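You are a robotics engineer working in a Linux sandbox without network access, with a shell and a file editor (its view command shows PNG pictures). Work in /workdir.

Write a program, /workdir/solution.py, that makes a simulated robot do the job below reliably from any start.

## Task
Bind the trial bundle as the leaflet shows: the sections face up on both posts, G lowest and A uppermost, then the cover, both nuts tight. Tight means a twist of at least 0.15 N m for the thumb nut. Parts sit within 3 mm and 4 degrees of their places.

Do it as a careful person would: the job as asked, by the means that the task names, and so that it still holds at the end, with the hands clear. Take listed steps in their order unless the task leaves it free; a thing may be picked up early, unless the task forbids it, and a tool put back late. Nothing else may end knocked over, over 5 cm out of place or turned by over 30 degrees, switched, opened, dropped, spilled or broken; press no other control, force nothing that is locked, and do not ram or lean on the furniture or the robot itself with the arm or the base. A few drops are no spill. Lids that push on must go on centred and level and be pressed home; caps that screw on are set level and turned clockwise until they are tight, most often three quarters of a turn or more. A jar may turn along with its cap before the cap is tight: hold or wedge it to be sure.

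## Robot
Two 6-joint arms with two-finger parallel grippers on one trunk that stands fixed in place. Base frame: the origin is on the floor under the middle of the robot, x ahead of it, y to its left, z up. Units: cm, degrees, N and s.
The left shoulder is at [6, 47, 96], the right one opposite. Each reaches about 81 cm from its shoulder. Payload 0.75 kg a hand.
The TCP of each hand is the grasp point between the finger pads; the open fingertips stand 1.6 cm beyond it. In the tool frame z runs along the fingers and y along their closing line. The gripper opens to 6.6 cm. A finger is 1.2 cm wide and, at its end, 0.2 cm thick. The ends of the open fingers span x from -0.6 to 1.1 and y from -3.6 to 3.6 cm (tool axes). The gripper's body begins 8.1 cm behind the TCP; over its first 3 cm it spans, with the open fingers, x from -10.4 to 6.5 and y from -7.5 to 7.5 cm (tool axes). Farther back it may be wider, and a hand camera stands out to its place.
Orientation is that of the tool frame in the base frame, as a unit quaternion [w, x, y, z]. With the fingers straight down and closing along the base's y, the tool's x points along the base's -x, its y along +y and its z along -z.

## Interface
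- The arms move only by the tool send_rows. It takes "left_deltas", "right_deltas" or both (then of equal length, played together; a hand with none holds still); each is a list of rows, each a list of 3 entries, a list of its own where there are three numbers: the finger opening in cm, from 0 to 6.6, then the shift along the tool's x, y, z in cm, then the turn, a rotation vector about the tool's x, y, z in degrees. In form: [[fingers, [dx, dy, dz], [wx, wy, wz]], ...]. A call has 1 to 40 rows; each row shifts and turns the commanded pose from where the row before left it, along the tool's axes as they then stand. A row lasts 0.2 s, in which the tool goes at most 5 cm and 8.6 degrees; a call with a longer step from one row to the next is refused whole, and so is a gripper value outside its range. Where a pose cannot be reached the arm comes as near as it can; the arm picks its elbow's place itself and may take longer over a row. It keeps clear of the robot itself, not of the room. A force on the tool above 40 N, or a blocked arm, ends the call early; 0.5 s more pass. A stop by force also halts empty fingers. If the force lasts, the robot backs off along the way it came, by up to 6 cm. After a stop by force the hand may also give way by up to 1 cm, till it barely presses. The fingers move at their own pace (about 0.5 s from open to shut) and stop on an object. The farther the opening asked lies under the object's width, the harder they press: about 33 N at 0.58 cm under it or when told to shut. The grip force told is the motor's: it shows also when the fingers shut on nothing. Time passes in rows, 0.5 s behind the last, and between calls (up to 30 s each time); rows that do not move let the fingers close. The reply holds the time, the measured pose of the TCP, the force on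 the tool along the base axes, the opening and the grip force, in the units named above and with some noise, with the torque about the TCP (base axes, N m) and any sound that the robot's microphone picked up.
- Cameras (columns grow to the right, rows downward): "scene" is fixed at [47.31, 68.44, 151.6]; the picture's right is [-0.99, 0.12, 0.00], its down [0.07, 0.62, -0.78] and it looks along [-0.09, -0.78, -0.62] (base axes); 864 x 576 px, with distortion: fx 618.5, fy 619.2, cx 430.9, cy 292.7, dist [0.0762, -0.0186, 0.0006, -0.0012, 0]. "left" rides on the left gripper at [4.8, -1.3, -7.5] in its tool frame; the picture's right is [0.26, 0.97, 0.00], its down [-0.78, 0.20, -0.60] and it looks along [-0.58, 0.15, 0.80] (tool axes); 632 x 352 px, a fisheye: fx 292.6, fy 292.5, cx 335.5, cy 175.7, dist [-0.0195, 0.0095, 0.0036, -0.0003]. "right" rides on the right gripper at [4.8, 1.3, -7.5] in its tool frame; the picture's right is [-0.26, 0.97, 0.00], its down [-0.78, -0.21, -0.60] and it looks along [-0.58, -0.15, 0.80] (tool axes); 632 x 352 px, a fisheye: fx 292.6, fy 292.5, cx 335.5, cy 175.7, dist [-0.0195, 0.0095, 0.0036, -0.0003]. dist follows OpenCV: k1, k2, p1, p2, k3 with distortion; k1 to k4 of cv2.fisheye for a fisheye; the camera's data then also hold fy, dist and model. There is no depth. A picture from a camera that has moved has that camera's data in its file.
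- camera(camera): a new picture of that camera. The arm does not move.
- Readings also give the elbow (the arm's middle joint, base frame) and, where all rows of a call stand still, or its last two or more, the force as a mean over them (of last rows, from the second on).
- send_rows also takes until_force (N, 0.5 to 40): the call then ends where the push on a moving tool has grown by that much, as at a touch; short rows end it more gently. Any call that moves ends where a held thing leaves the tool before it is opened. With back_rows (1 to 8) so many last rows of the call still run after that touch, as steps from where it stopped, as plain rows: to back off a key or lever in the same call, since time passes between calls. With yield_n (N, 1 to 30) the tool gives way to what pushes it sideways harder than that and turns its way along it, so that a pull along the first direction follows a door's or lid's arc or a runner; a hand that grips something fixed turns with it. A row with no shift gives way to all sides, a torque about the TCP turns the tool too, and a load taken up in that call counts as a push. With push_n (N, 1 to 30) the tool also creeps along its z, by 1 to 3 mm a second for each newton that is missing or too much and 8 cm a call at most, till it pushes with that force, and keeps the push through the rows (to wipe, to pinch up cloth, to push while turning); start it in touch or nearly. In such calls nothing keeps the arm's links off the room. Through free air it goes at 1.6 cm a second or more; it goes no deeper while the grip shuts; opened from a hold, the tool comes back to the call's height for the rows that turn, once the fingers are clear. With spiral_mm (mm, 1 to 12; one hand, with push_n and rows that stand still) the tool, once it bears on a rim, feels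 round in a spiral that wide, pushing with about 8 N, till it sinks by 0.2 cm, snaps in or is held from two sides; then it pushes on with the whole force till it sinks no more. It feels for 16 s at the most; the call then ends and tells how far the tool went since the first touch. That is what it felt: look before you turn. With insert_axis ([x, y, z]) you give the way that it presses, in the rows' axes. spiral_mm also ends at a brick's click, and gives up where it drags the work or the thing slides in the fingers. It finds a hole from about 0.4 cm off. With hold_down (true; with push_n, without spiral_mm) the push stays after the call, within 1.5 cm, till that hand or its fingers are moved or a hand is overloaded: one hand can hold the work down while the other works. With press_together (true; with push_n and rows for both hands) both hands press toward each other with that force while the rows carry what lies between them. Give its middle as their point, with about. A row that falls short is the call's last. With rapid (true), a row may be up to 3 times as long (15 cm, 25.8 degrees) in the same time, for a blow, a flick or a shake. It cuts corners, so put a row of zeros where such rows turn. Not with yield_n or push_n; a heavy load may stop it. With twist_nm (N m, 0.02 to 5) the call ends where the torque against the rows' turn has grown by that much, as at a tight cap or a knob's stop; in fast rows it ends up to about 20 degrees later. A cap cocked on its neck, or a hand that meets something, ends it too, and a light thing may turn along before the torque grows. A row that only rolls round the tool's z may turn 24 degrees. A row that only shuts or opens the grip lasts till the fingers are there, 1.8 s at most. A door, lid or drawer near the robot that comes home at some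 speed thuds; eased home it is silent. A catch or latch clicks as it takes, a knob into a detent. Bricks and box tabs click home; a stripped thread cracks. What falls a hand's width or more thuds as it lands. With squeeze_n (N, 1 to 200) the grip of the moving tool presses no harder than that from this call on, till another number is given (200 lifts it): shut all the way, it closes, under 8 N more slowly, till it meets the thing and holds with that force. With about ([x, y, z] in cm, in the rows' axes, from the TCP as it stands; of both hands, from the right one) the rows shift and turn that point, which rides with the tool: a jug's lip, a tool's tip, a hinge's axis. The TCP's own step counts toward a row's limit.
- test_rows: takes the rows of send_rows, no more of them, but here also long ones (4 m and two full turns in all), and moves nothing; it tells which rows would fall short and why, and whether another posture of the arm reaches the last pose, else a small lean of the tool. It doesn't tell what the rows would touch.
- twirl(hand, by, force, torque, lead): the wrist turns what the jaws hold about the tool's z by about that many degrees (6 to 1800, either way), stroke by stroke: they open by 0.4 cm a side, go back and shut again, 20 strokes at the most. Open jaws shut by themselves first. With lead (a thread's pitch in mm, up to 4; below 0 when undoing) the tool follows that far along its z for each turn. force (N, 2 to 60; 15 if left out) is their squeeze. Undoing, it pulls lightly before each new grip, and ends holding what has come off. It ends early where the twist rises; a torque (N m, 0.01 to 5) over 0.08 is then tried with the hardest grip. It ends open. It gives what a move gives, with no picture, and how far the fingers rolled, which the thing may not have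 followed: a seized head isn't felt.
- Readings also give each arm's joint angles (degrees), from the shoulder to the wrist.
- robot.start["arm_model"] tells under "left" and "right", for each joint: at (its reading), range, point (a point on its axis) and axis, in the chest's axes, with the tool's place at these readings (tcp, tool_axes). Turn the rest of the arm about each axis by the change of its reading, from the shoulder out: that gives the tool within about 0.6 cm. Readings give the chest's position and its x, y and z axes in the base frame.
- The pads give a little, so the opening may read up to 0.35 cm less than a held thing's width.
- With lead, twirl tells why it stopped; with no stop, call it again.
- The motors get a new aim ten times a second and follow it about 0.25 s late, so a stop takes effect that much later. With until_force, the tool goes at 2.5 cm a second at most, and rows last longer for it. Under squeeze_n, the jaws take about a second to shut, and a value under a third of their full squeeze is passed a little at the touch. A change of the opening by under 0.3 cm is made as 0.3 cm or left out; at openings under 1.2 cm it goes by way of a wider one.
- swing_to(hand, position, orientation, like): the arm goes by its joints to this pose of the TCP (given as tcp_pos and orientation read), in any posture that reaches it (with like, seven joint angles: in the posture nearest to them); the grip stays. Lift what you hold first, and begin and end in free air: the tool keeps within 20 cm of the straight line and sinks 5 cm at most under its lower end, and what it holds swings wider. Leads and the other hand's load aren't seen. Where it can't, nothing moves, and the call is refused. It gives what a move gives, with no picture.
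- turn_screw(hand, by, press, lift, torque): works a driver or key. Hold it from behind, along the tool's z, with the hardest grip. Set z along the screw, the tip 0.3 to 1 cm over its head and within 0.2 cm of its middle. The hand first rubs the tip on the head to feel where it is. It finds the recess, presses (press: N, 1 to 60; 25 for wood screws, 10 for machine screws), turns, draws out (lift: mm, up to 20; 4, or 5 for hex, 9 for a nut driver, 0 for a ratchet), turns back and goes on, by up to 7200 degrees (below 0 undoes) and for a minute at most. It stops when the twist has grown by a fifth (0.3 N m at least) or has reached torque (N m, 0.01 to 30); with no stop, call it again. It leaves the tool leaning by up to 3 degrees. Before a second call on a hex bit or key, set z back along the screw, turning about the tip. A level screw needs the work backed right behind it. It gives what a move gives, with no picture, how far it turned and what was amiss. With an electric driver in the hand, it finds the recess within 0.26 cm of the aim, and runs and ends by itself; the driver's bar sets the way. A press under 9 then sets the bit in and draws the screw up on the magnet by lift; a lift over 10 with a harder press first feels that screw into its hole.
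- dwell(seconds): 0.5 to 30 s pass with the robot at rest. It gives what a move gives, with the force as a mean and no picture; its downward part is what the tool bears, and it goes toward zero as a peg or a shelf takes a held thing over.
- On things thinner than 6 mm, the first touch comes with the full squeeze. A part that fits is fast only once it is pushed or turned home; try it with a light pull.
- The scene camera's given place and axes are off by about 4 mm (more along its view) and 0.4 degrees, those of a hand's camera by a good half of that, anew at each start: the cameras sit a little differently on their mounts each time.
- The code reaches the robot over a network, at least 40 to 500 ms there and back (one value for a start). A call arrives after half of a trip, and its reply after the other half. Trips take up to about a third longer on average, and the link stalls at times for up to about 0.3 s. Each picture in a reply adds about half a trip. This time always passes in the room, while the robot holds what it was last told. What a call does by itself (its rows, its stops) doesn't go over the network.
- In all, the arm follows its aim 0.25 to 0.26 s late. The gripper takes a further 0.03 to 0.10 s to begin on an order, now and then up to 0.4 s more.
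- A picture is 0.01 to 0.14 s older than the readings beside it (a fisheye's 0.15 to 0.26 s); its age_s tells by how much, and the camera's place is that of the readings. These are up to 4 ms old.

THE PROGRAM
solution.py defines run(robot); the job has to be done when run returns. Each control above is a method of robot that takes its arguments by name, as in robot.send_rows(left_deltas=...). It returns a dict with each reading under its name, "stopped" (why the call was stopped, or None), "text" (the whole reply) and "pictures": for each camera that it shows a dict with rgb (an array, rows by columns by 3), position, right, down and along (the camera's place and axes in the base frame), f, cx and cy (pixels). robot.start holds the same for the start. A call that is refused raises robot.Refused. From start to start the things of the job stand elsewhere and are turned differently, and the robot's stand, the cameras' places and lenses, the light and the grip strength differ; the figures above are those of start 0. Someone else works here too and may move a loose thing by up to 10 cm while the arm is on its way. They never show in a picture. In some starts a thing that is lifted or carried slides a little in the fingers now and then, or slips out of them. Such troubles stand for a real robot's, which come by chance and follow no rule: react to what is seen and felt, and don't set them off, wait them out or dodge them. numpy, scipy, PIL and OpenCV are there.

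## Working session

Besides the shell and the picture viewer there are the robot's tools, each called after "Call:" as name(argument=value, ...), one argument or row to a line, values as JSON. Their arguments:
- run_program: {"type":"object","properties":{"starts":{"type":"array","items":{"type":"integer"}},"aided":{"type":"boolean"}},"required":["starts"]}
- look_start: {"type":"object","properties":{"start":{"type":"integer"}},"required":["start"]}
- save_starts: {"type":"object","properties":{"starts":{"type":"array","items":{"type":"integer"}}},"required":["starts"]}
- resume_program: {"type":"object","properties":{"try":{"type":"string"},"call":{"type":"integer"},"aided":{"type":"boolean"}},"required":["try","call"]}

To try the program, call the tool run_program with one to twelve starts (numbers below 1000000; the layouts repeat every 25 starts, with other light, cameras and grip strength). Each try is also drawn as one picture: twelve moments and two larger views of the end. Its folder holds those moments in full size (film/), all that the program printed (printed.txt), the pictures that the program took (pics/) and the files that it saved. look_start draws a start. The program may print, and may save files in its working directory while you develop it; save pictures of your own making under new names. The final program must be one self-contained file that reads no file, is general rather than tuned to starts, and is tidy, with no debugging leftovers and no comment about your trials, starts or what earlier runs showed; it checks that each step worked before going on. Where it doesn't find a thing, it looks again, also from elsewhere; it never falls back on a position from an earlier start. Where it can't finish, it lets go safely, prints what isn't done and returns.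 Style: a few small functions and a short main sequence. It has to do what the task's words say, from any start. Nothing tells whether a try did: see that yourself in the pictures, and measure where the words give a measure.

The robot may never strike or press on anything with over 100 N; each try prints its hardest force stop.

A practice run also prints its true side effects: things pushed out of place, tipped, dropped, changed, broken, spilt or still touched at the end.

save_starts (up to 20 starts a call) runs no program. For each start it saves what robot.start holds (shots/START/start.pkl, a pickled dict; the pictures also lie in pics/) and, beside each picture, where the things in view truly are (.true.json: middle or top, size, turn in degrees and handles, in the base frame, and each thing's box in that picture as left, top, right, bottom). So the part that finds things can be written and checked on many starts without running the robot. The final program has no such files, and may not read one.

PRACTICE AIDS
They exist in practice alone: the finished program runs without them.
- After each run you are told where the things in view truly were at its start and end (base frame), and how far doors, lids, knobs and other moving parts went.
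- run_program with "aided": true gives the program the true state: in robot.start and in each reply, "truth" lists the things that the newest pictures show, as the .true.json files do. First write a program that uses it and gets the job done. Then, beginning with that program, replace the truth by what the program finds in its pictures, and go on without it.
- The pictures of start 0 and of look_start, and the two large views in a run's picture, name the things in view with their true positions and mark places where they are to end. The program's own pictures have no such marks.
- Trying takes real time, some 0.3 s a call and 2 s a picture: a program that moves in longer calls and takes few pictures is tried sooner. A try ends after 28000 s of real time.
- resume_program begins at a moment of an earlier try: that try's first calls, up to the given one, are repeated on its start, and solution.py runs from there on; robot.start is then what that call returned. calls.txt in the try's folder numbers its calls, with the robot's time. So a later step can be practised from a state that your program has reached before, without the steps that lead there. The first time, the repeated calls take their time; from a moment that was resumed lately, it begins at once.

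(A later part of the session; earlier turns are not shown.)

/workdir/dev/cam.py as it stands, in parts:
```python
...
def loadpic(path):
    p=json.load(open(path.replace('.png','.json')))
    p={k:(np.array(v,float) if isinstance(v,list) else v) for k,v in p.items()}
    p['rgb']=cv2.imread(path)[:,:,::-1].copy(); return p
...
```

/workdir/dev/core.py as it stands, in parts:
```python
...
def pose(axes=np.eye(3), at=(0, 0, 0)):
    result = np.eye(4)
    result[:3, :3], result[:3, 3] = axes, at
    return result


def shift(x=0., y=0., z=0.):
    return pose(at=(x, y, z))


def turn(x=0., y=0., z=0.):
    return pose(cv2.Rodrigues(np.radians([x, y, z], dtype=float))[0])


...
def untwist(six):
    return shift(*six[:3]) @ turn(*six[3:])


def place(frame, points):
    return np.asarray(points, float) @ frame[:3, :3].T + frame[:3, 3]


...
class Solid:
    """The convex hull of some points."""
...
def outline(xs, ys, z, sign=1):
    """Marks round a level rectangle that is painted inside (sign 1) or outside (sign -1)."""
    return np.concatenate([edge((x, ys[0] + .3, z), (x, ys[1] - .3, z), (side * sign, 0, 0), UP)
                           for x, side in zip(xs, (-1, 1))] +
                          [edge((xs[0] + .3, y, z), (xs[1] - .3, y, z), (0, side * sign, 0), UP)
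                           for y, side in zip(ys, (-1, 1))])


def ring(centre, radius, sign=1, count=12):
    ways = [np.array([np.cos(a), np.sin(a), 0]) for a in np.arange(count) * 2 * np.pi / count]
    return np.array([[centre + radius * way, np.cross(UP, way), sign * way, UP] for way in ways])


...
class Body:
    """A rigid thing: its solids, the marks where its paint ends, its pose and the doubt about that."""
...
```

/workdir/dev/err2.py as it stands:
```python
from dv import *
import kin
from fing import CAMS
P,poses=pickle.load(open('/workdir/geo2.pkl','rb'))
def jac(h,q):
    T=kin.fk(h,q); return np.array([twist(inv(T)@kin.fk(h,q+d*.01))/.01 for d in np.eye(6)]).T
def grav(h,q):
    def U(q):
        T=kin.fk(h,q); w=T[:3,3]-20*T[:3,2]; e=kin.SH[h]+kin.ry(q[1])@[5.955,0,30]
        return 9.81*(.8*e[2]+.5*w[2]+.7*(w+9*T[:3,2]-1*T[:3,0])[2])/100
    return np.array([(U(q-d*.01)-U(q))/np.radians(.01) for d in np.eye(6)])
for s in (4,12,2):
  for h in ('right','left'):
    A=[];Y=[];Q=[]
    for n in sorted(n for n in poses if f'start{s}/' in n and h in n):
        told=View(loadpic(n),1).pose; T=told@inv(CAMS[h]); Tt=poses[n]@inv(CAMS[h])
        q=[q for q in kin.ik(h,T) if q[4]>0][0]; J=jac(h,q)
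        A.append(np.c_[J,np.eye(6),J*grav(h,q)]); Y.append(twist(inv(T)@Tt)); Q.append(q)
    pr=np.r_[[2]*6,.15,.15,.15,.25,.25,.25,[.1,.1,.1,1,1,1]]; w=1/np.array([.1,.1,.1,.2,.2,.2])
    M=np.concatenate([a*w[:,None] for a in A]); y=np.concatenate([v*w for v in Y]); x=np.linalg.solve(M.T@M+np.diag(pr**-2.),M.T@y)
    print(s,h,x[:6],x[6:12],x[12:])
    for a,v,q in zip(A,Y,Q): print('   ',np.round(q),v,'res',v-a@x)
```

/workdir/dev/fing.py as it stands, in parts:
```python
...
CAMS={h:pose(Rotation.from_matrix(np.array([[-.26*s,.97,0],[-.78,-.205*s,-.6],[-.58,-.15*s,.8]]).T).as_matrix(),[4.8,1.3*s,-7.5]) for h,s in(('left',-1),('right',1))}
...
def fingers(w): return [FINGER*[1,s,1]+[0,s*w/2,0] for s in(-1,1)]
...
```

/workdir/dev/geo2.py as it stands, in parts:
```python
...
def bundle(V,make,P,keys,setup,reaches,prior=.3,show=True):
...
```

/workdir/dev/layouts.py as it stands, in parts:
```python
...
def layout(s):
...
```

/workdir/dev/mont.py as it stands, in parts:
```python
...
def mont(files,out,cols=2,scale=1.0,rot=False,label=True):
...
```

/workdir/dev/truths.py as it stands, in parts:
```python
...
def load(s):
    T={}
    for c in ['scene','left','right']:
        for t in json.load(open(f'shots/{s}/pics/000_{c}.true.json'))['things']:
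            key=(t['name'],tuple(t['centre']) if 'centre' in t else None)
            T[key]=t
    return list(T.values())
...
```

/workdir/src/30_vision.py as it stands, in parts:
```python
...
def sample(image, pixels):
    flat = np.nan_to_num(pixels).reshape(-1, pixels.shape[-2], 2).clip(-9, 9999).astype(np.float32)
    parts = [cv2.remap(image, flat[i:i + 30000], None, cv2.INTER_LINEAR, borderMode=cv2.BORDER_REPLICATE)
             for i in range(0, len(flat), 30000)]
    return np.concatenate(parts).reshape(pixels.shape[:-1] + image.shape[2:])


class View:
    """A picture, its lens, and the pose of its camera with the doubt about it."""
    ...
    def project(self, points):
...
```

```bash
cd /workdir; python - <<'E'
import sys; sys.path.insert(0,'dev')
import pickle,numpy as np,kin
np.set_printoptions(precision=2,suppress=True,linewidth=200,floatmode='fixed',sign=' ')
O=pickle.load(open('runs/009_start4/log.pkl','rb'))
print(np.std([o[2]-o[3] for o in O],0))
last=None
for tag,qa,qr,q,f,t,c in O[42:]:
    T=kin.fk('right',q); A=kin.fk('right',qa); p=T[:3,3]; w=p-20*T[:3,2]
    if last is not None: print(tag[4:].ljust(5),qr-qa,'dp',p-last[0],'cmd',A[:3,3]-last[2],'dwrist',w-last[1])
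    last=(p,w,A[:3,3])
E
```

```text
[ 0.05  0.05  0.06  0.08  0.07  0.08]
dwell [ 0.03  2.09 -0.14  0.15  0.16  0.21] dp [-0.06  0.09 -0.01] cmd [ 0.00  0.00  0.00] dwrist [-0.07  0.03 -0.05]
      [ 0.03  1.69 -0.34  0.05 -0.14  0.11] dp [-0.13  0.02 -0.10] cmd [-0.15 -0.12 -0.42] dwrist [-0.12 -0.00 -0.04]
      [-0.17  1.29 -0.14 -0.05 -0.44  0.11] dp [-0.14 -0.25 -0.30] cmd [-0.16 -0.12 -0.42] dwrist [-0.11 -0.17 -0.14]
      [-0.37  0.89 -0.14 -0.25 -0.64  0.11] dp [-0.10 -0.13 -0.14] cmd [-0.16 -0.13 -0.41] dwrist [-0.09 -0.09 -0.10]
      [-0.27  0.49 -0.34  0.15 -0.64 -0.19] dp [-0.17 -0.11 -0.08] cmd [-0.16 -0.13 -0.41] dwrist [-0.17  0.04 -0.08]
      [-0.17  0.19 -0.14 -0.15 -0.44  0.21] dp [-0.28 -0.12 -0.13] cmd [-0.16 -0.14 -0.40] dwrist [-0.28 -0.08 -0.13]
      [ 0.13  0.19 -0.34  0.25 -0.04 -0.29] dp [-0.20 -0.09 -0.35] cmd [-0.16 -0.14 -0.40] dwrist [-0.19  0.09 -0.32]
      [ 0.03  0.09 -0.14  0.05 -0.34  0.31] dp [-0.18 -0.21 -0.39] cmd [-0.17 -0.15 -0.39] dwrist [-0.15 -0.18 -0.27]
      [ 0.03 -0.01 -0.24  0.55 -0.34 -0.19] dp [-0.15 -0.17 -0.33] cmd [-0.17 -0.15 -0.39] dwrist [-0.11  0.06 -0.20]
      [ 0.23  0.39  0.06  0.25 -0.04  0.11] dp [ 0.04  0.11  0.05] cmd [ 0.17  0.15  0.39] dwrist [ 0.02  0.02 -0.01]
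      [ 0.03  0.79  0.36  0.35 -0.24  0.01] dp [ 0.15 -0.07 -0.10] cmd [ 0.17  0.15  0.39] dwrist [ 0.16 -0.17 -0.02]
      [ 0.13  1.19  0.66  0.25 -0.04  0.11] dp [ 0.07  0.07  0.07] cmd [ 0.16  0.14  0.40] dwrist [ 0.06  0.00  0.03]
      [ 0.13  1.59  0.96  0.15  0.06  0.21] dp [ 0.06  0.02 -0.01] cmd [ 0.16  0.14  0.40] dwrist [ 0.05 -0.07 -0.03]
      [ 0.13  1.99  0.96  0.05  0.06  0.11] dp [ 0.22  0.12  0.12] cmd [ 0.16  0.13  0.41] dwrist [ 0.21  0.03  0.10]
      [ 0.23  1.99  0.96  0.15  0.06  0.31] dp [ 0.09  0.19  0.34] cmd [ 0.16  0.13  0.41] dwrist [ 0.07  0.09  0.27]
      [ 0.23  2.09  0.76  0.45 -0.04 -0.19] dp [ 0.20  0.20  0.43] cmd [ 0.16  0.12  0.42] dwrist [ 0.19  0.14  0.41]
      [ 0.13  1.99  0.86  0.15  0.16  0.31] dp [ 0.19  0.07  0.48] cmd [ 0.15  0.12  0.42] dwrist [ 0.14 -0.03  0.25]
      [ 0.13  1.99  0.76  0.15  0.06  0.31] dp [ 0.20  0.18  0.41] cmd [ 0.15  0.12  0.43] dwrist [ 0.18  0.01  0.34]
      [ 0.23  2.09  0.66  0.45 -0.04  0.01] dp [ 0.11  0.19  0.35] cmd [ 0.15  0.11  0.43] dwrist [ 0.11  0.09  0.33]
      [ 0.03  2.29  0.76  0.05  0.06  0.41] dp [ 0.22  0.02  0.30] cmd [ 0.15  0.11  0.44] dwrist [ 0.20 -0.03  0.18]
      [ 0.03  2.29  0.76  0.25 -0.14  0.31] dp [ 0.15  0.16  0.43] cmd [ 0.15  0.10  0.44] dwrist [ 0.14  0.01  0.37]
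      [-0.27  1.79  0.36 -0.15 -0.34  0.41] dp [ 0.06 -0.05  0.07] cmd [-0.15 -0.10 -0.44] dwrist [ 0.06 -0.02  0.07]
      [-0.37  1.39  0.06 -0.15 -0.64  0.21] dp [-0.03 -0.03 -0.04] cmd [-0.15 -0.11 -0.44] dwrist [-0.03  0.02 -0.02]
      [-0.07  0.99 -0.14  0.15 -0.24  0.01] dp [-0.20 -0.03  0.03] cmd [-0.15 -0.11 -0.43] dwrist [-0.22  0.12 -0.05]
      [-0.27  0.59 -0.24 -0.15 -0.54 -0.09] dp [-0.11 -0.05 -0.13] cmd [-0.15 -0.12 -0.43] dwrist [-0.10 -0.05 -0.09]
      [-0.27  0.39 -0.34 -0.15 -0.34  0.31] dp [-0.10 -0.13 -0.14] cmd [-0.15 -0.12 -0.42] dwrist [-0.10 -0.02 -0.14]
      [-0.27  0.09 -0.14 -0.25 -0.44  0.11] dp [-0.20 -0.17 -0.28] cmd [-0.16 -0.12 -0.42] dwrist [-0.19 -0.06 -0.22]
      [-0.17  0.19 -0.24  0.15 -0.34 -0.09] dp [-0.18 -0.15 -0.52] cmd [-0.16 -0.13 -0.41] dwrist [-0.14 -0.00 -0.34]
      [-0.37  0.19 -0.34 -0.15 -0.44  0.11] dp [-0.09 -0.11 -0.33] cmd [-0.16 -0.13 -0.41] dwrist [-0.08 -0.04 -0.27]
      [-0.37  0.19 -0.04 -0.45 -0.24  0.51] dp [-0.23 -0.20 -0.44] cmd [-0.16 -0.14 -0.40] dwrist [-0.23 -0.11 -0.44]
      [-0.37 -0.01 -0.24 -0.25 -0.64 -0.09] dp [-0.60 -0.48 -1.43] cmd [-0.67 -0.60 -1.55] dwrist [-0.49 -0.04 -1.01]
      [ 0.03  2.29  0.66  0.15 -0.04  0.21] dp [ 0.91  0.76  1.15] cmd [ 1.31  1.13  3.19] dwrist [ 0.84  0.12  0.90]
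      [-0.37  0.29 -0.44 -0.35 -0.64  0.11] dp [-0.86 -0.70 -1.31] cmd [-1.31 -1.13 -3.19] dwrist [-0.79 -0.06 -1.07]
      [-0.07  2.19  0.86  0.25  0.06  0.41] dp [ 0.86  0.55  1.31] cmd [ 1.31  1.13  3.19] dwrist [ 0.79 -0.02  1.06]
      [-0.27  0.29 -0.44 -0.25 -0.34  0.11] dp [-0.70 -0.43 -0.85] cmd [-1.14 -0.97 -2.81] dwrist [-0.66  0.05 -0.72]
      [ 0.13  2.09  0.56  0.65 -0.04 -0.19] dp [ 0.67  0.60  0.98] cmd [ 1.14  0.97  2.81] dwrist [ 0.63  0.12  0.89]
      [-0.37  0.19 -0.54 -0.05 -0.54  0.01] dp [-0.49 -0.45 -0.54] cmd [-0.97 -0.82 -2.43] dwrist [-0.47 -0.09 -0.50]
      [ 0.03  2.19  0.66  0.25 -0.04  0.11] dp [ 0.55  0.41  0.43] cmd [ 0.97  0.82  2.43] dwrist [ 0.53  0.03  0.38]
      [-0.17  0.29 -0.24 -0.35 -0.34  0.21] dp [-0.48 -0.23 -0.12] cmd [-0.80 -0.67 -2.03] dwrist [-0.49 -0.04 -0.20]
      [ 0.13  2.29  0.66  0.15  0.06  0.31] dp [ 0.43  0.28  0.15] cmd [ 0.80  0.67  2.03] dwrist [ 0.44  0.02  0.21]
dwell [ 0.03  2.19  0.56  0.05 -0.04  0.31] dp [ 0.04  0.03  0.05] cmd [ 0.00  0.00  0.00] dwrist [ 0.03 -0.01  0.01]
```

```bash
cd /workdir
cat dev/mont.py; python dev/mont.py view/a.png 2 1 0 runs/005_start4/pics/0{10,15,20,25}_right.png runs/008_start2/pics/0{30,34}_right.png 2>&1 | tail -1; ls runs/008_start2/pics/*.png runs/008_start4/pics/*.png
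```

```text
import sys, cv2, numpy as np
def mont(files,out,cols=2,scale=1.0,rot=False,label=True):
    ims=[]
    for f in files:
        im=cv2.imread(f) if isinstance(f,str) else f
        if rot: im=im[::-1,::-1].copy()
        if scale!=1: im=cv2.resize(im,None,fx=scale,fy=scale,interpolation=cv2.INTER_CUBIC if scale>1 else cv2.INTER_AREA)
        if isinstance(f,str) and label: cv2.putText(im,f.split('/')[-1],(5,18),0,0.55,(0,255,255),1)
        ims.append(im)
    H=max(i.shape[0] for i in ims); W=max(i.shape[1] for i in ims)
    ims=[cv2.copyMakeBorder(i,0,H-i.shape[0],0,W-i.shape[1],0) for i in ims]
    while len(ims)%cols: ims.append(np.zeros_like(ims[0]))
    cv2.imwrite(out,np.vstack([np.hstack(ims[i:i+cols]) for i in range(0,len(ims),cols)]))
if __name__=='__main__':
    mont(sys.argv[5:],sys.argv[1],int(sys.argv[2]),float(sys.argv[3]),sys.argv[4]=='1')
AttributeError: 'NoneType' object has no attribute 'shape'
runs/008_start2/pics/000_left.png
runs/008_start2/pics/000_right.png
runs/008_start2/pics/000_scene.png
runs/008_start2/pics/008_scene.png
runs/008_start2/pics/013_right.png
runs/008_start2/pics/017_right.png
runs/008_start2/pics/020_right.png
runs/008_start2/pics/024_right.png
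runs/008_start2/pics/028_right.png
runs/008_start2/pics/032_right.png
runs/008_start2/pics/036_right.png
runs/008_start2/pics/040_right.png
runs/008_start2/pics/048_left.png
runs/008_start2/pics/051_left.png
runs/008_start2/pics/055_left.png
runs/008_start2/pics/058_left.png
runs/008_start4/pics/000_left.png
runs/008_start4/pics/000_right.png
runs/008_start4/pics/000_scene.png
runs/008_start4/pics/008_scene.png
runs/008_start4/pics/013_right.png
runs/008_start4/pics/017_right.png
runs/008_start4/pics/020_right.png
runs/008_start4/pics/024_right.png
runs/008_start4/pics/028_right.png
runs/008_start4/pics/032_right.png
runs/008_start4/pics/036_right.png
runs/008_start4/pics/040_right.png
runs/008_start4/pics/048_left.png
runs/008_start4/pics/051_left.png
runs/008_start4/pics/055_left.png
runs/008_start4/pics/059_left.png
```

```bash
cd /workdir; python dev/mont.py view/a.png 2 1.25 0 runs/005_start4/pics/0{10,15,20,25}_right.png runs/008_start2/pics/0{32,36}_right.png runs/008_start4/pics/0{32,36}_right.png
```

```text
(no output)
```

View /workdir/view/a.png

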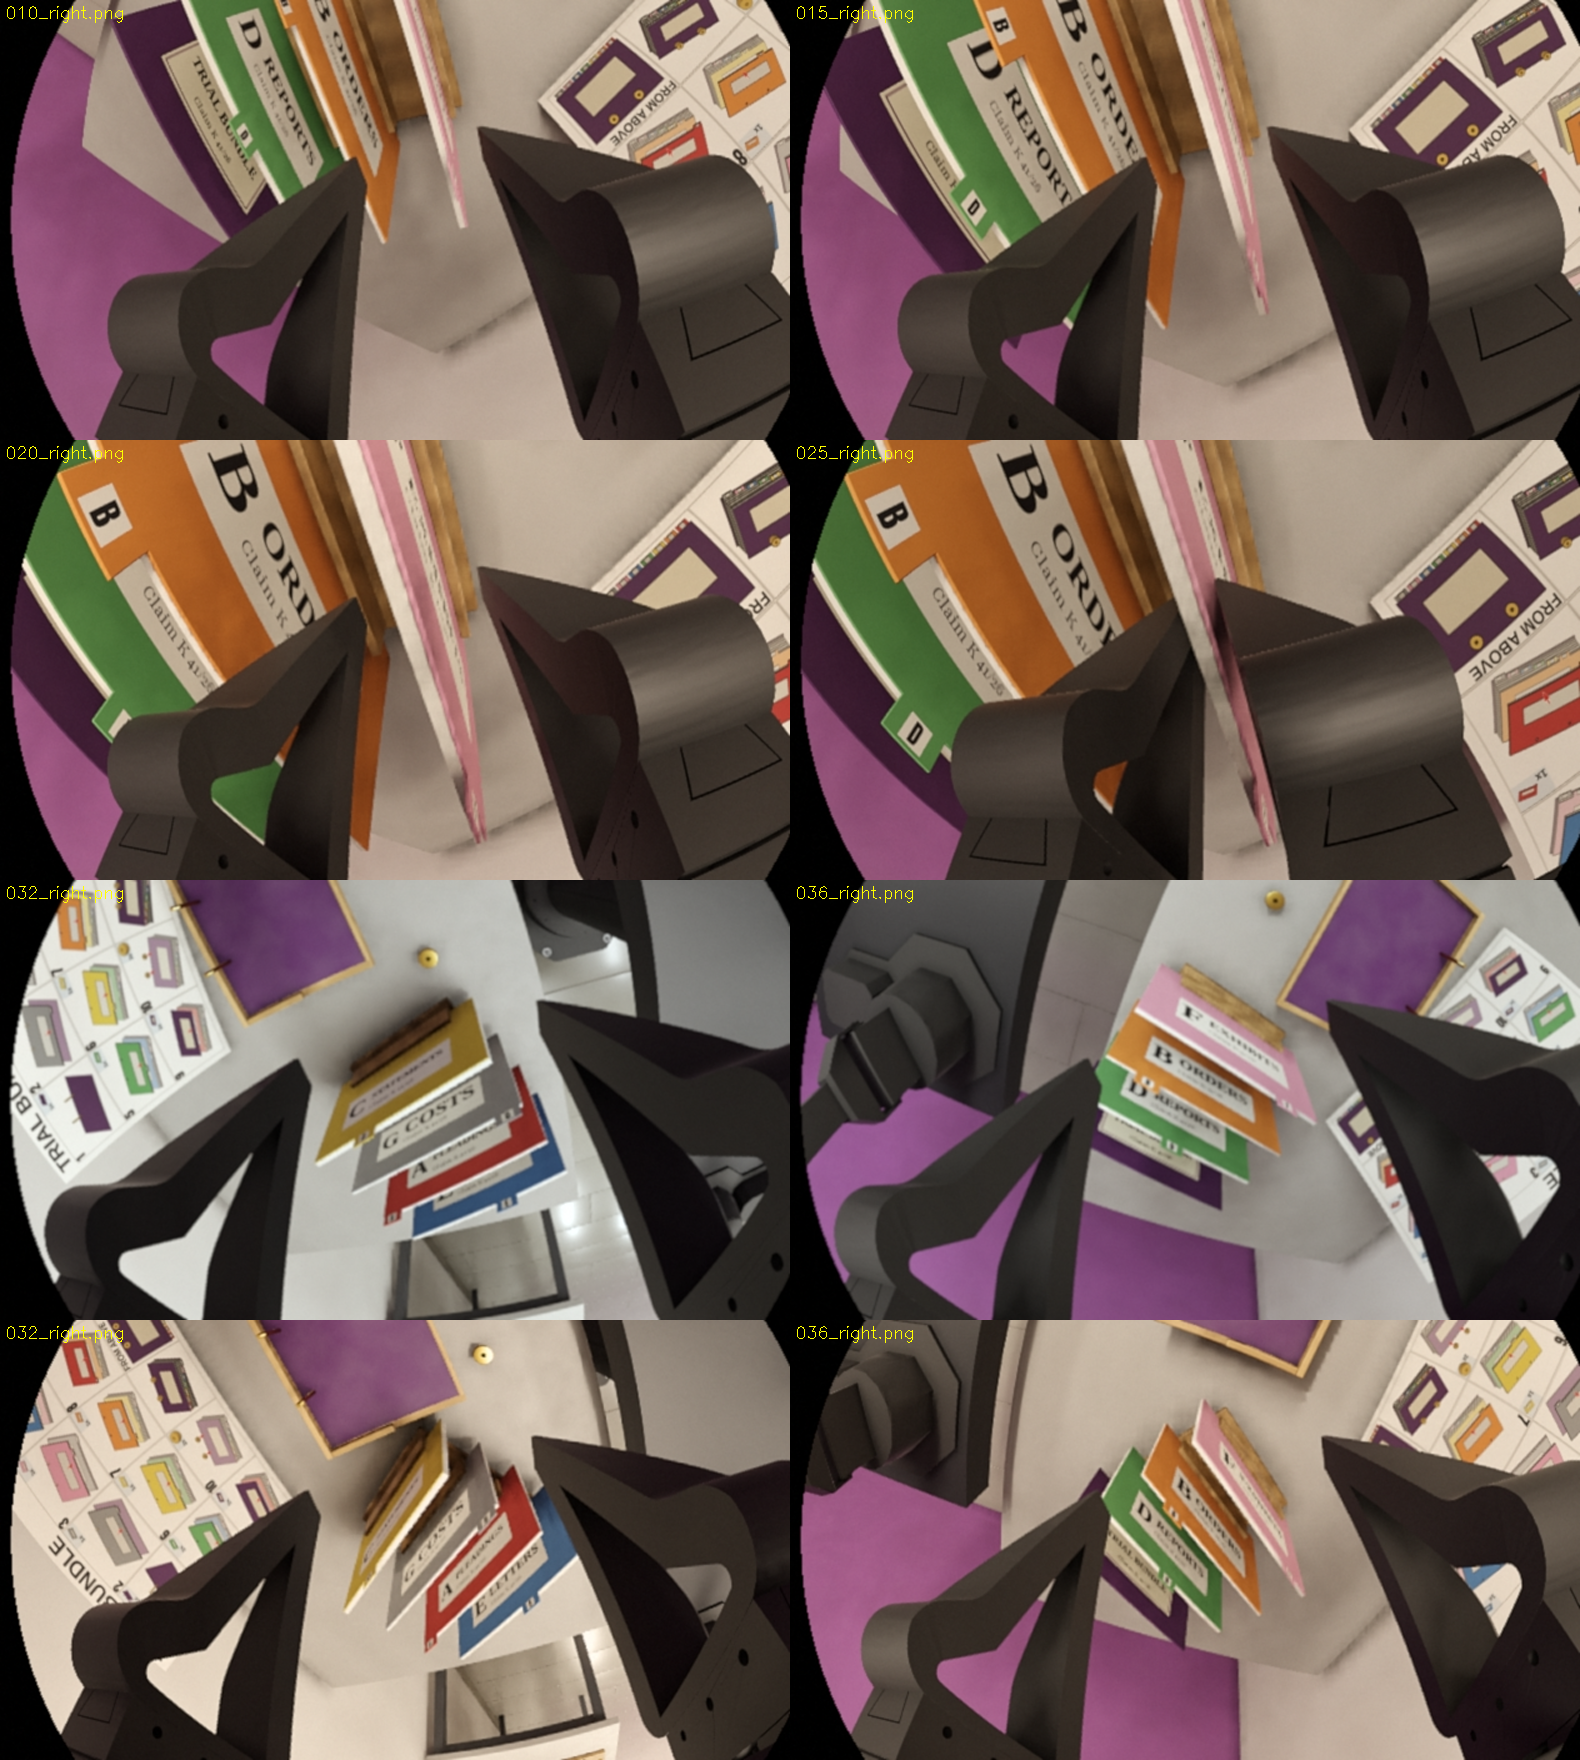

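```bash
cd /workdir; cat > dev/geo4.py <<'E'
from geo2 import *
Q0=dict(w=10.5,l0=1.8,l1=6.3,lw=7.3,hx=13.5,hr=.34)
def section(p,paint,t,tab):
    marks=[outline((0,14.8),(-p['w'],p['w']),0),outline((p['l0'],p['l1']),(-p['lw'],p['lw']),0,-1)]+[ring(np.array([p['hx'],y,0]),p['hr'],-1) for y in(-4,4)]
    marks=np.concatenate(marks); m=marks[:,0]
    marks=marks[~((m[:,0]<.01)&(abs(m[:,1]-tab)<1.6))]
    return Body(paint,[box((0,14.8),(-10.5,10.5),(-t,0)),box((-1.4,0),(tab-1.3,tab+1.3),(-.1,0))],marks)
SEC=dict(G=('grey',.4,-9),F=('pink',.6,-6),E=('blue',.6,-3),D=('green',.6,0),C=('yellow',.7,3),B=('orange',.4,6),A=('red',.5,9))
def slot(p,t):
    x,y,yaw=p; n=turn(z=yaw)[:3,1]; u=-UP
    return pose(np.array([u,np.cross(n,u),n]).T,np.array([x,y,90.2])+n*t/2)
def rectify(v,frame,xs,ys,s=40):
    X,Y=np.meshgrid(np.arange(*xs,1/s),np.arange(*ys,1/s),indexing='ij')
    im=sample(v.lens['rgb'][:,:,::-1].copy(),v.project(place(frame,np.stack([X,Y,0*X],-1))))
    for x in range(int(np.ceil(xs[0])),int(xs[1])+1):
        for y in range(int(np.ceil(ys[0])),int(ys[1])+1): cv2.circle(im,(int((y-ys[0])*s),int((x-xs[0])*s)),2 if x%5 or y%5 else 4,(255,0,0),-1)
    return im
if __name__=='__main__':
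    v=View(loadpic('/workdir/runs/006_start4/pics/063_left.png'),np.ones(6)*9,[Solid(place(inv(CAMS['left']),p)) for p in fingers(6.6)])
    F=section(Q0,*SEC['F'])
    # hand-picked start
    px=np.array([[302,67],[477,61],[308,124],[292,233],[389,88],[401,289]],float); P=np.array([[14.8,-10.5,0],[0,-10.5,0],[13.5,-4,0],[13.5,4,0],[6.3,-7.3,0],[6.3,7.3,0]])
    r=least_squares(lambda x:(v.project(place(shift(35,-20,88)@untwist(x),P))-px).ravel(),np.zeros(6)); F.pose=shift(35,-20,88)@untwist(r.x); print(r.x,r.fun)
    v.told=v.pose
    def setup(v,B): B[0].pose=F.pose; return []
    P=bundle([v],lambda p:[section(p,*SEC['F'])],Q0,['l0','l1','lw','hx','hr'],setup,(8,8,6,6,4,4,3,3,2,2,2))
    ims=[rectify(v,F.pose,(-2,16),(-11.5,11.5),32)]
    P,poses=pickle.load(open('/workdir/geo2.pkl','rb'))
    for f,ks in(('032','C'),('036','F')):
        n=f'/workdir/runs/008_start2/pics/{f}_right.png'; v=View(loadpic(n),1); v.pose=poses[n]
        for k in ks: ims.append(rectify(v,slot(layout(2)['plates'][k],SEC[k][1]),(-2,16),(-11.5,11.5),32))
    n=f'/workdir/runs/008_start2/pics/036_right.png'; ims.append(rectify(v,slot(layout(2)['plates']['V'],.2)@shift(-.6),(-2,16),(-11.5,11.5),32))
    mont(ims,'/workdir/view/a.png',2)
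E
python dev/geo4.py
```

```text
[-2.31  0.45 -0.26 -8.06 11.98  0.15] [-0.68 -0.59 -6.02 -1.68 -2.61  3.16 -0.5  -1.18 10.95  0.08 -1.41 -0.01]
median miss 0.12846838659260584 125
{'l0': ((1.726), (0.175)), 'l1': ((6.44), (0.229)), 'lw': ((7.376), (0.072)), 'hx': ((13.505), (0.1)), 'hr': ((0.327), (0.076))}
```

View /workdir/view/a.png

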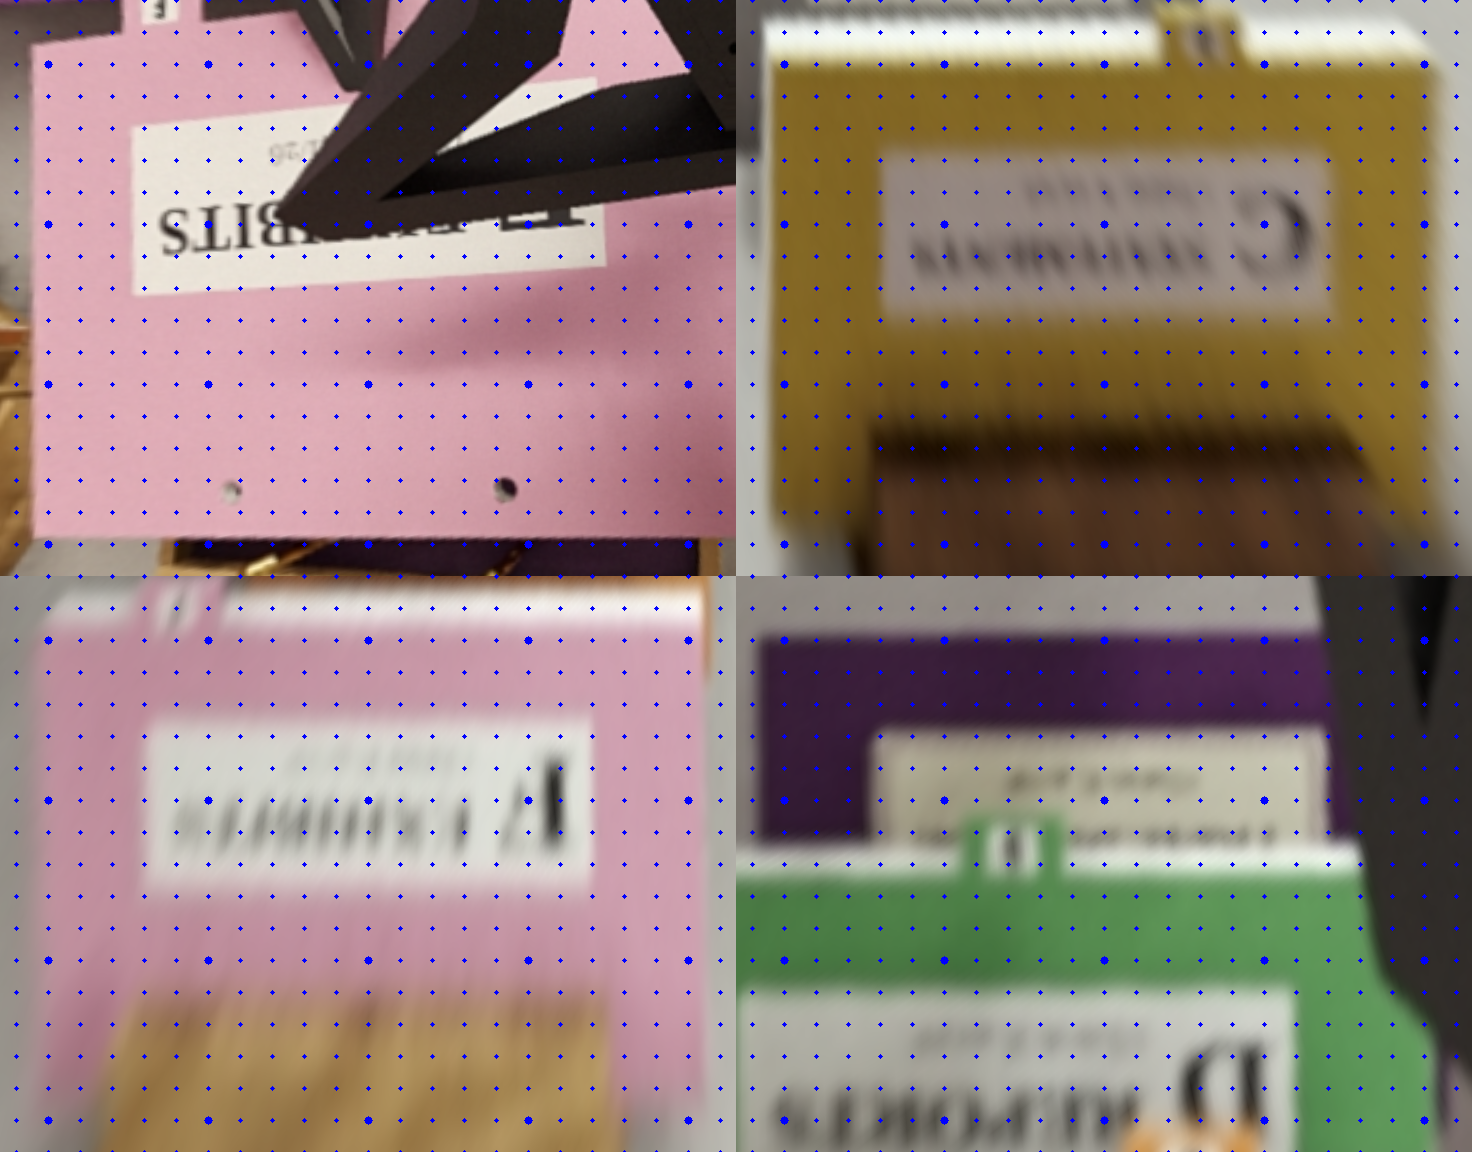

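```bash
cd /workdir; sed -i 's/Q0=dict(w=10.5,l0=1.8,l1=6.3,lw=7.3,hx=13.5,hr=.34)/Q0=dict(w=10.5,l0=2.6,l1=7.9,lw=7.0,hx=13.5,hr=.34)/; s/\[6.3,-7.3,0\],\[6.3,7.3,0\]/[7.9,-7,0],[7.9,7,0]/' dev/geo4.py; cat >> dev/geo4.py <<'E'
    n='/workdir/runs/006_start4/pics/063_left.png'; im=cv2.imread(n); mont([ims[0],cv2.resize(im[100:260,240:340],None,fx=4,fy=4,interpolation=cv2.INTER_CUBIC)],'/workdir/view/a.png',2)
E
python dev/geo4.py
```

```text
[-3.02  0.76  1.94  3.17  9.43  2.68] [ 0.32  1.05 -0.12 -0.11  0.2  -1.92  0.69  0.09 -0.87  0.16 -0.27  0.72]
median miss 0.12183189977916614 187
{'l0': ((2.867), (0.051)), 'l1': ((7.892), (0.044)), 'lw': ((7.018), (0.048)), 'hx': ((13.582), (0.043)), 'hr': ((0.317), (0.029))}
```

View /workdir/view/a.png

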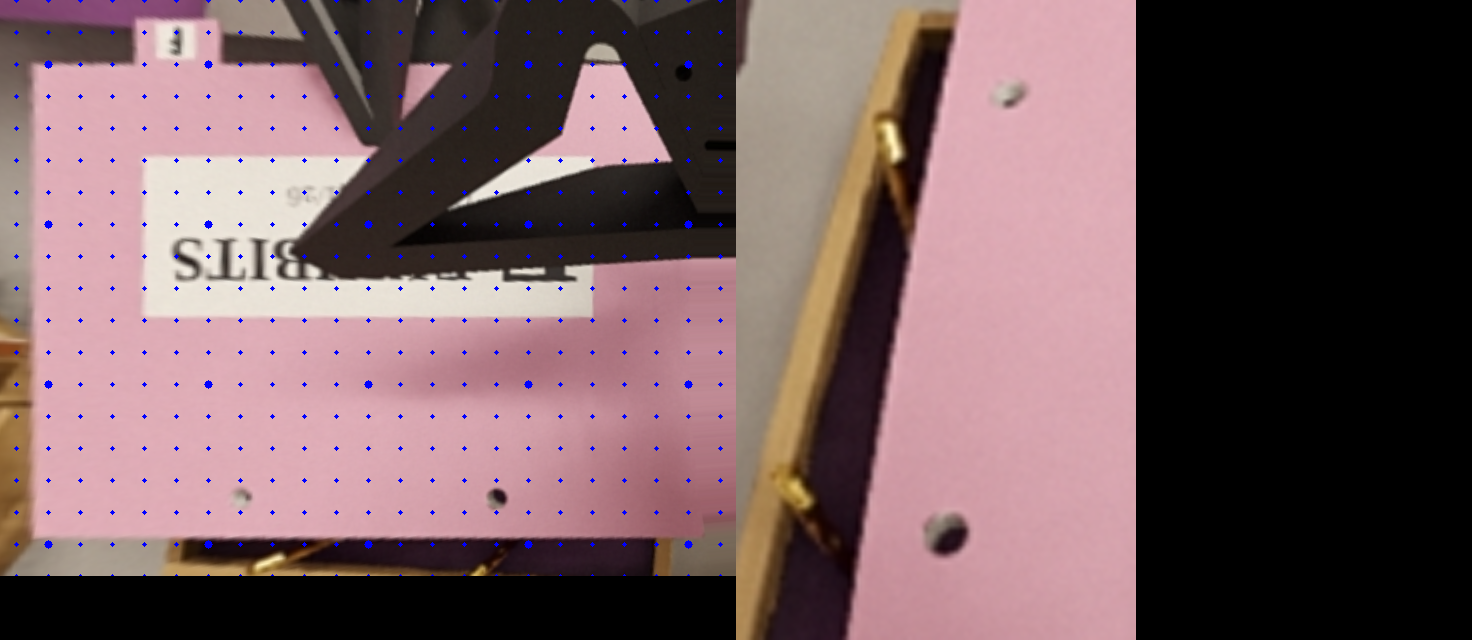

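```bash
cd /workdir
python - <<'E'
import pickle,numpy as np,json
np.set_printoptions(precision=4,suppress=True,linewidth=200)
d=pickle.load(open('shots/4/start.pkl','rb'))
print(d['arm_model']['right']); print(d['arm_model'].keys()); print({k:v for k,v in d['pictures']['right'].items() if k!='rgb'})
print(d['text'][-1500:])
for s in range(30):
    d=pickle.load(open(f'shots/{s}/start.pkl','rb'))
    print(s,d['chest position'],d['arm_model']['right']['point'][1],d['arm_model']['left']['point'][1],d['left_tcp_pos'],d['right_tcp_pos']) if s%3==0 else 0
E
ls runs/006_start4/pics runs/006_start4/film
```

```text
{'at': [-43.66, 3.36, 0.0, 98.67, -0.01, 80.13, -43.69], 'range': [[-175.0, 175.0], [-104.0, 70.0], [0.0, 0.0], [2.0, 178.0], [-175.0, 175.0], [-105.0, 126.0], [-175.0, 175.0]], 'point': [[6.0, -47.0, -4.8], [6.0, -47.0, 0.0], [6.0, -47.0, 0.0], [11.57, -52.32, 29.6], [25.72, -65.82, 25.43], [32.8, -72.58, 23.35], [32.51, -72.31, 12.88]], 'axis': [[0.0, 0.0, 1.0], [0.6904, 0.7234, 0.0], [0.0, 0.0, 0.0], [0.6904, 0.7234, 0.0], [0.7076, -0.6753, -0.2083], [0.6904, 0.7235, -0.0003], [-0.0274, 0.0258, -0.9993]], 'slides': [False, False, False, False, False, False, False], 'tcp': [32.26, -72.06, 3.39], 'tool_axes': [[-0.9996, -0.0001, 0.0266], [0.0006, 0.9997, 0.0258], [-0.0266, 0.0258, -0.9993]]}
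dict_keys(['left', 'right'])
{'position': array([ 27.73, -70.92, 107.04]), 'right': array([0.2566, 0.9664, 0.0184]), 'down': array([ 0.7907, -0.2208,  0.5711]), 'along': array([ 0.5559, -0.1321, -0.8207]), 'f': 292.6, 'cx': 335.5, 'cy': 175.7, 'fy': 292.5, 'dist': array([-0.0195,  0.0095,  0.0036, -0.0003]), 'model': 'fisheye', 'age_s': 0.215}
clock: 0.0
left_tcp_pos: [32.67, 13.66, 100.6]
left_orientation: [-0.004, 0.0, 1.0, 0.005]
left_wrist_force: [0.2, 0.2, -0.6]
left_torque: [0.04, 0.01, 0.01]
left_gripper_width: 6.6
left_grasp_force: 0.0
left_joint angles: [51.3, 14.2, 0.0, 81.7, 0.0, 84.9, 51.3]
left_elbow: [14.21, 36.68, 123.61]
right_tcp_pos: [32.27, -72.06, 99.39]
right_orientation: [-0.013, 0.0, 1.0, 0.013]
right_wrist_force: [-0.1, 0.4, -0.2]
right_torque: [-0.04, 0.0, 0.01]
right_gripper_width: 6.6
right_grasp_force: 0.1
right_joint angles: [-43.7, 3.4, 0.0, 98.7, 0.0, 80.1, -43.7]
right_elbow: [11.59, -52.29, 125.58]
chest position: [0.0, 0.01, 95.99]
chest axes: [[1.0, 0.0, 0.0], [0.0, 1.0, 0.0], [0.0, 0.0, 1.0]]
0 [-0.01, 0.0, 96.01] [6.0, -47.0, 0.0] [6.0, 47.0, 0.0] [36.9, 25.73, 103.64] [35.41, -68.57, 105.4]
3 [0.0, 0.0, 96.01] [6.0, -47.0, 0.0] [6.0, 47.0, 0.0] [40.49, 20.96, 100.57] [28.26, -6.59, 108.26]
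6 [-0.01, -0.0, 96.01] [6.0, -47.0, 0.0] [6.0, 47.0, 0.0] [34.09, 9.68, 102.72] [31.7, -15.72, 103.39]
9 [0.0, -0.01, 96.01] [6.0, -47.0, 0.0] [6.0, 47.0, 0.0] [36.93, 19.63, 104.04] [33.72, -10.87, 104.68]
12 [0.0, -0.01, 96.02] [6.0, -47.0, 0.0] [6.0, 47.0, 0.0] [43.2, 25.34, 100.6] [33.55, -11.43, 105.18]
15 [0.0, -0.0, 96.01] [6.0, -47.0, 0.0] [6.0, 47.0, 0.0] [37.59, 18.31, 100.66] [34.2, -9.04, 104.23]
18 [-0.01, -0.01, 95.98] [6.0, -47.0, 0.0] [6.0, 47.0, 0.0] [30.72, 17.59, 106.53] [34.43, -8.07, 100.47]
21 [0.01, 0.02, 96.0] [6.0, -47.0, 0.0] [6.0, 47.0, 0.0] [32.12, 14.85, 100.7] [31.89, -15.49, 105.31]
24 [-0.0, -0.0, 96.01] [6.0, -47.0, 0.0] [6.0, 47.0, 0.0] [33.18, 12.47, 103.41] [31.03, -17.12, 105.86]
27 [0.01, -0.02, 96.0] [6.0, -47.0, 0.0] [6.0, 47.0, 0.0] [26.46, 11.82, 109.43] [27.8, -8.19, 107.8]
runs/006_start4/film:
00_0s.png
01_5s.png
02_11s.png
03_16s.png
04_22s.png
05_27s.png
06_39s.png
07_45s.png
08_45s.png
09_50s.png
10_51s.png
11_52s.png

runs/006_start4/pics:
039_scene.json
039_scene.png
043_right.json
043_right.png
046_scene.json
046_scene.png
063_left.json
063_left.png
065_scene.json
065_scene.png
```

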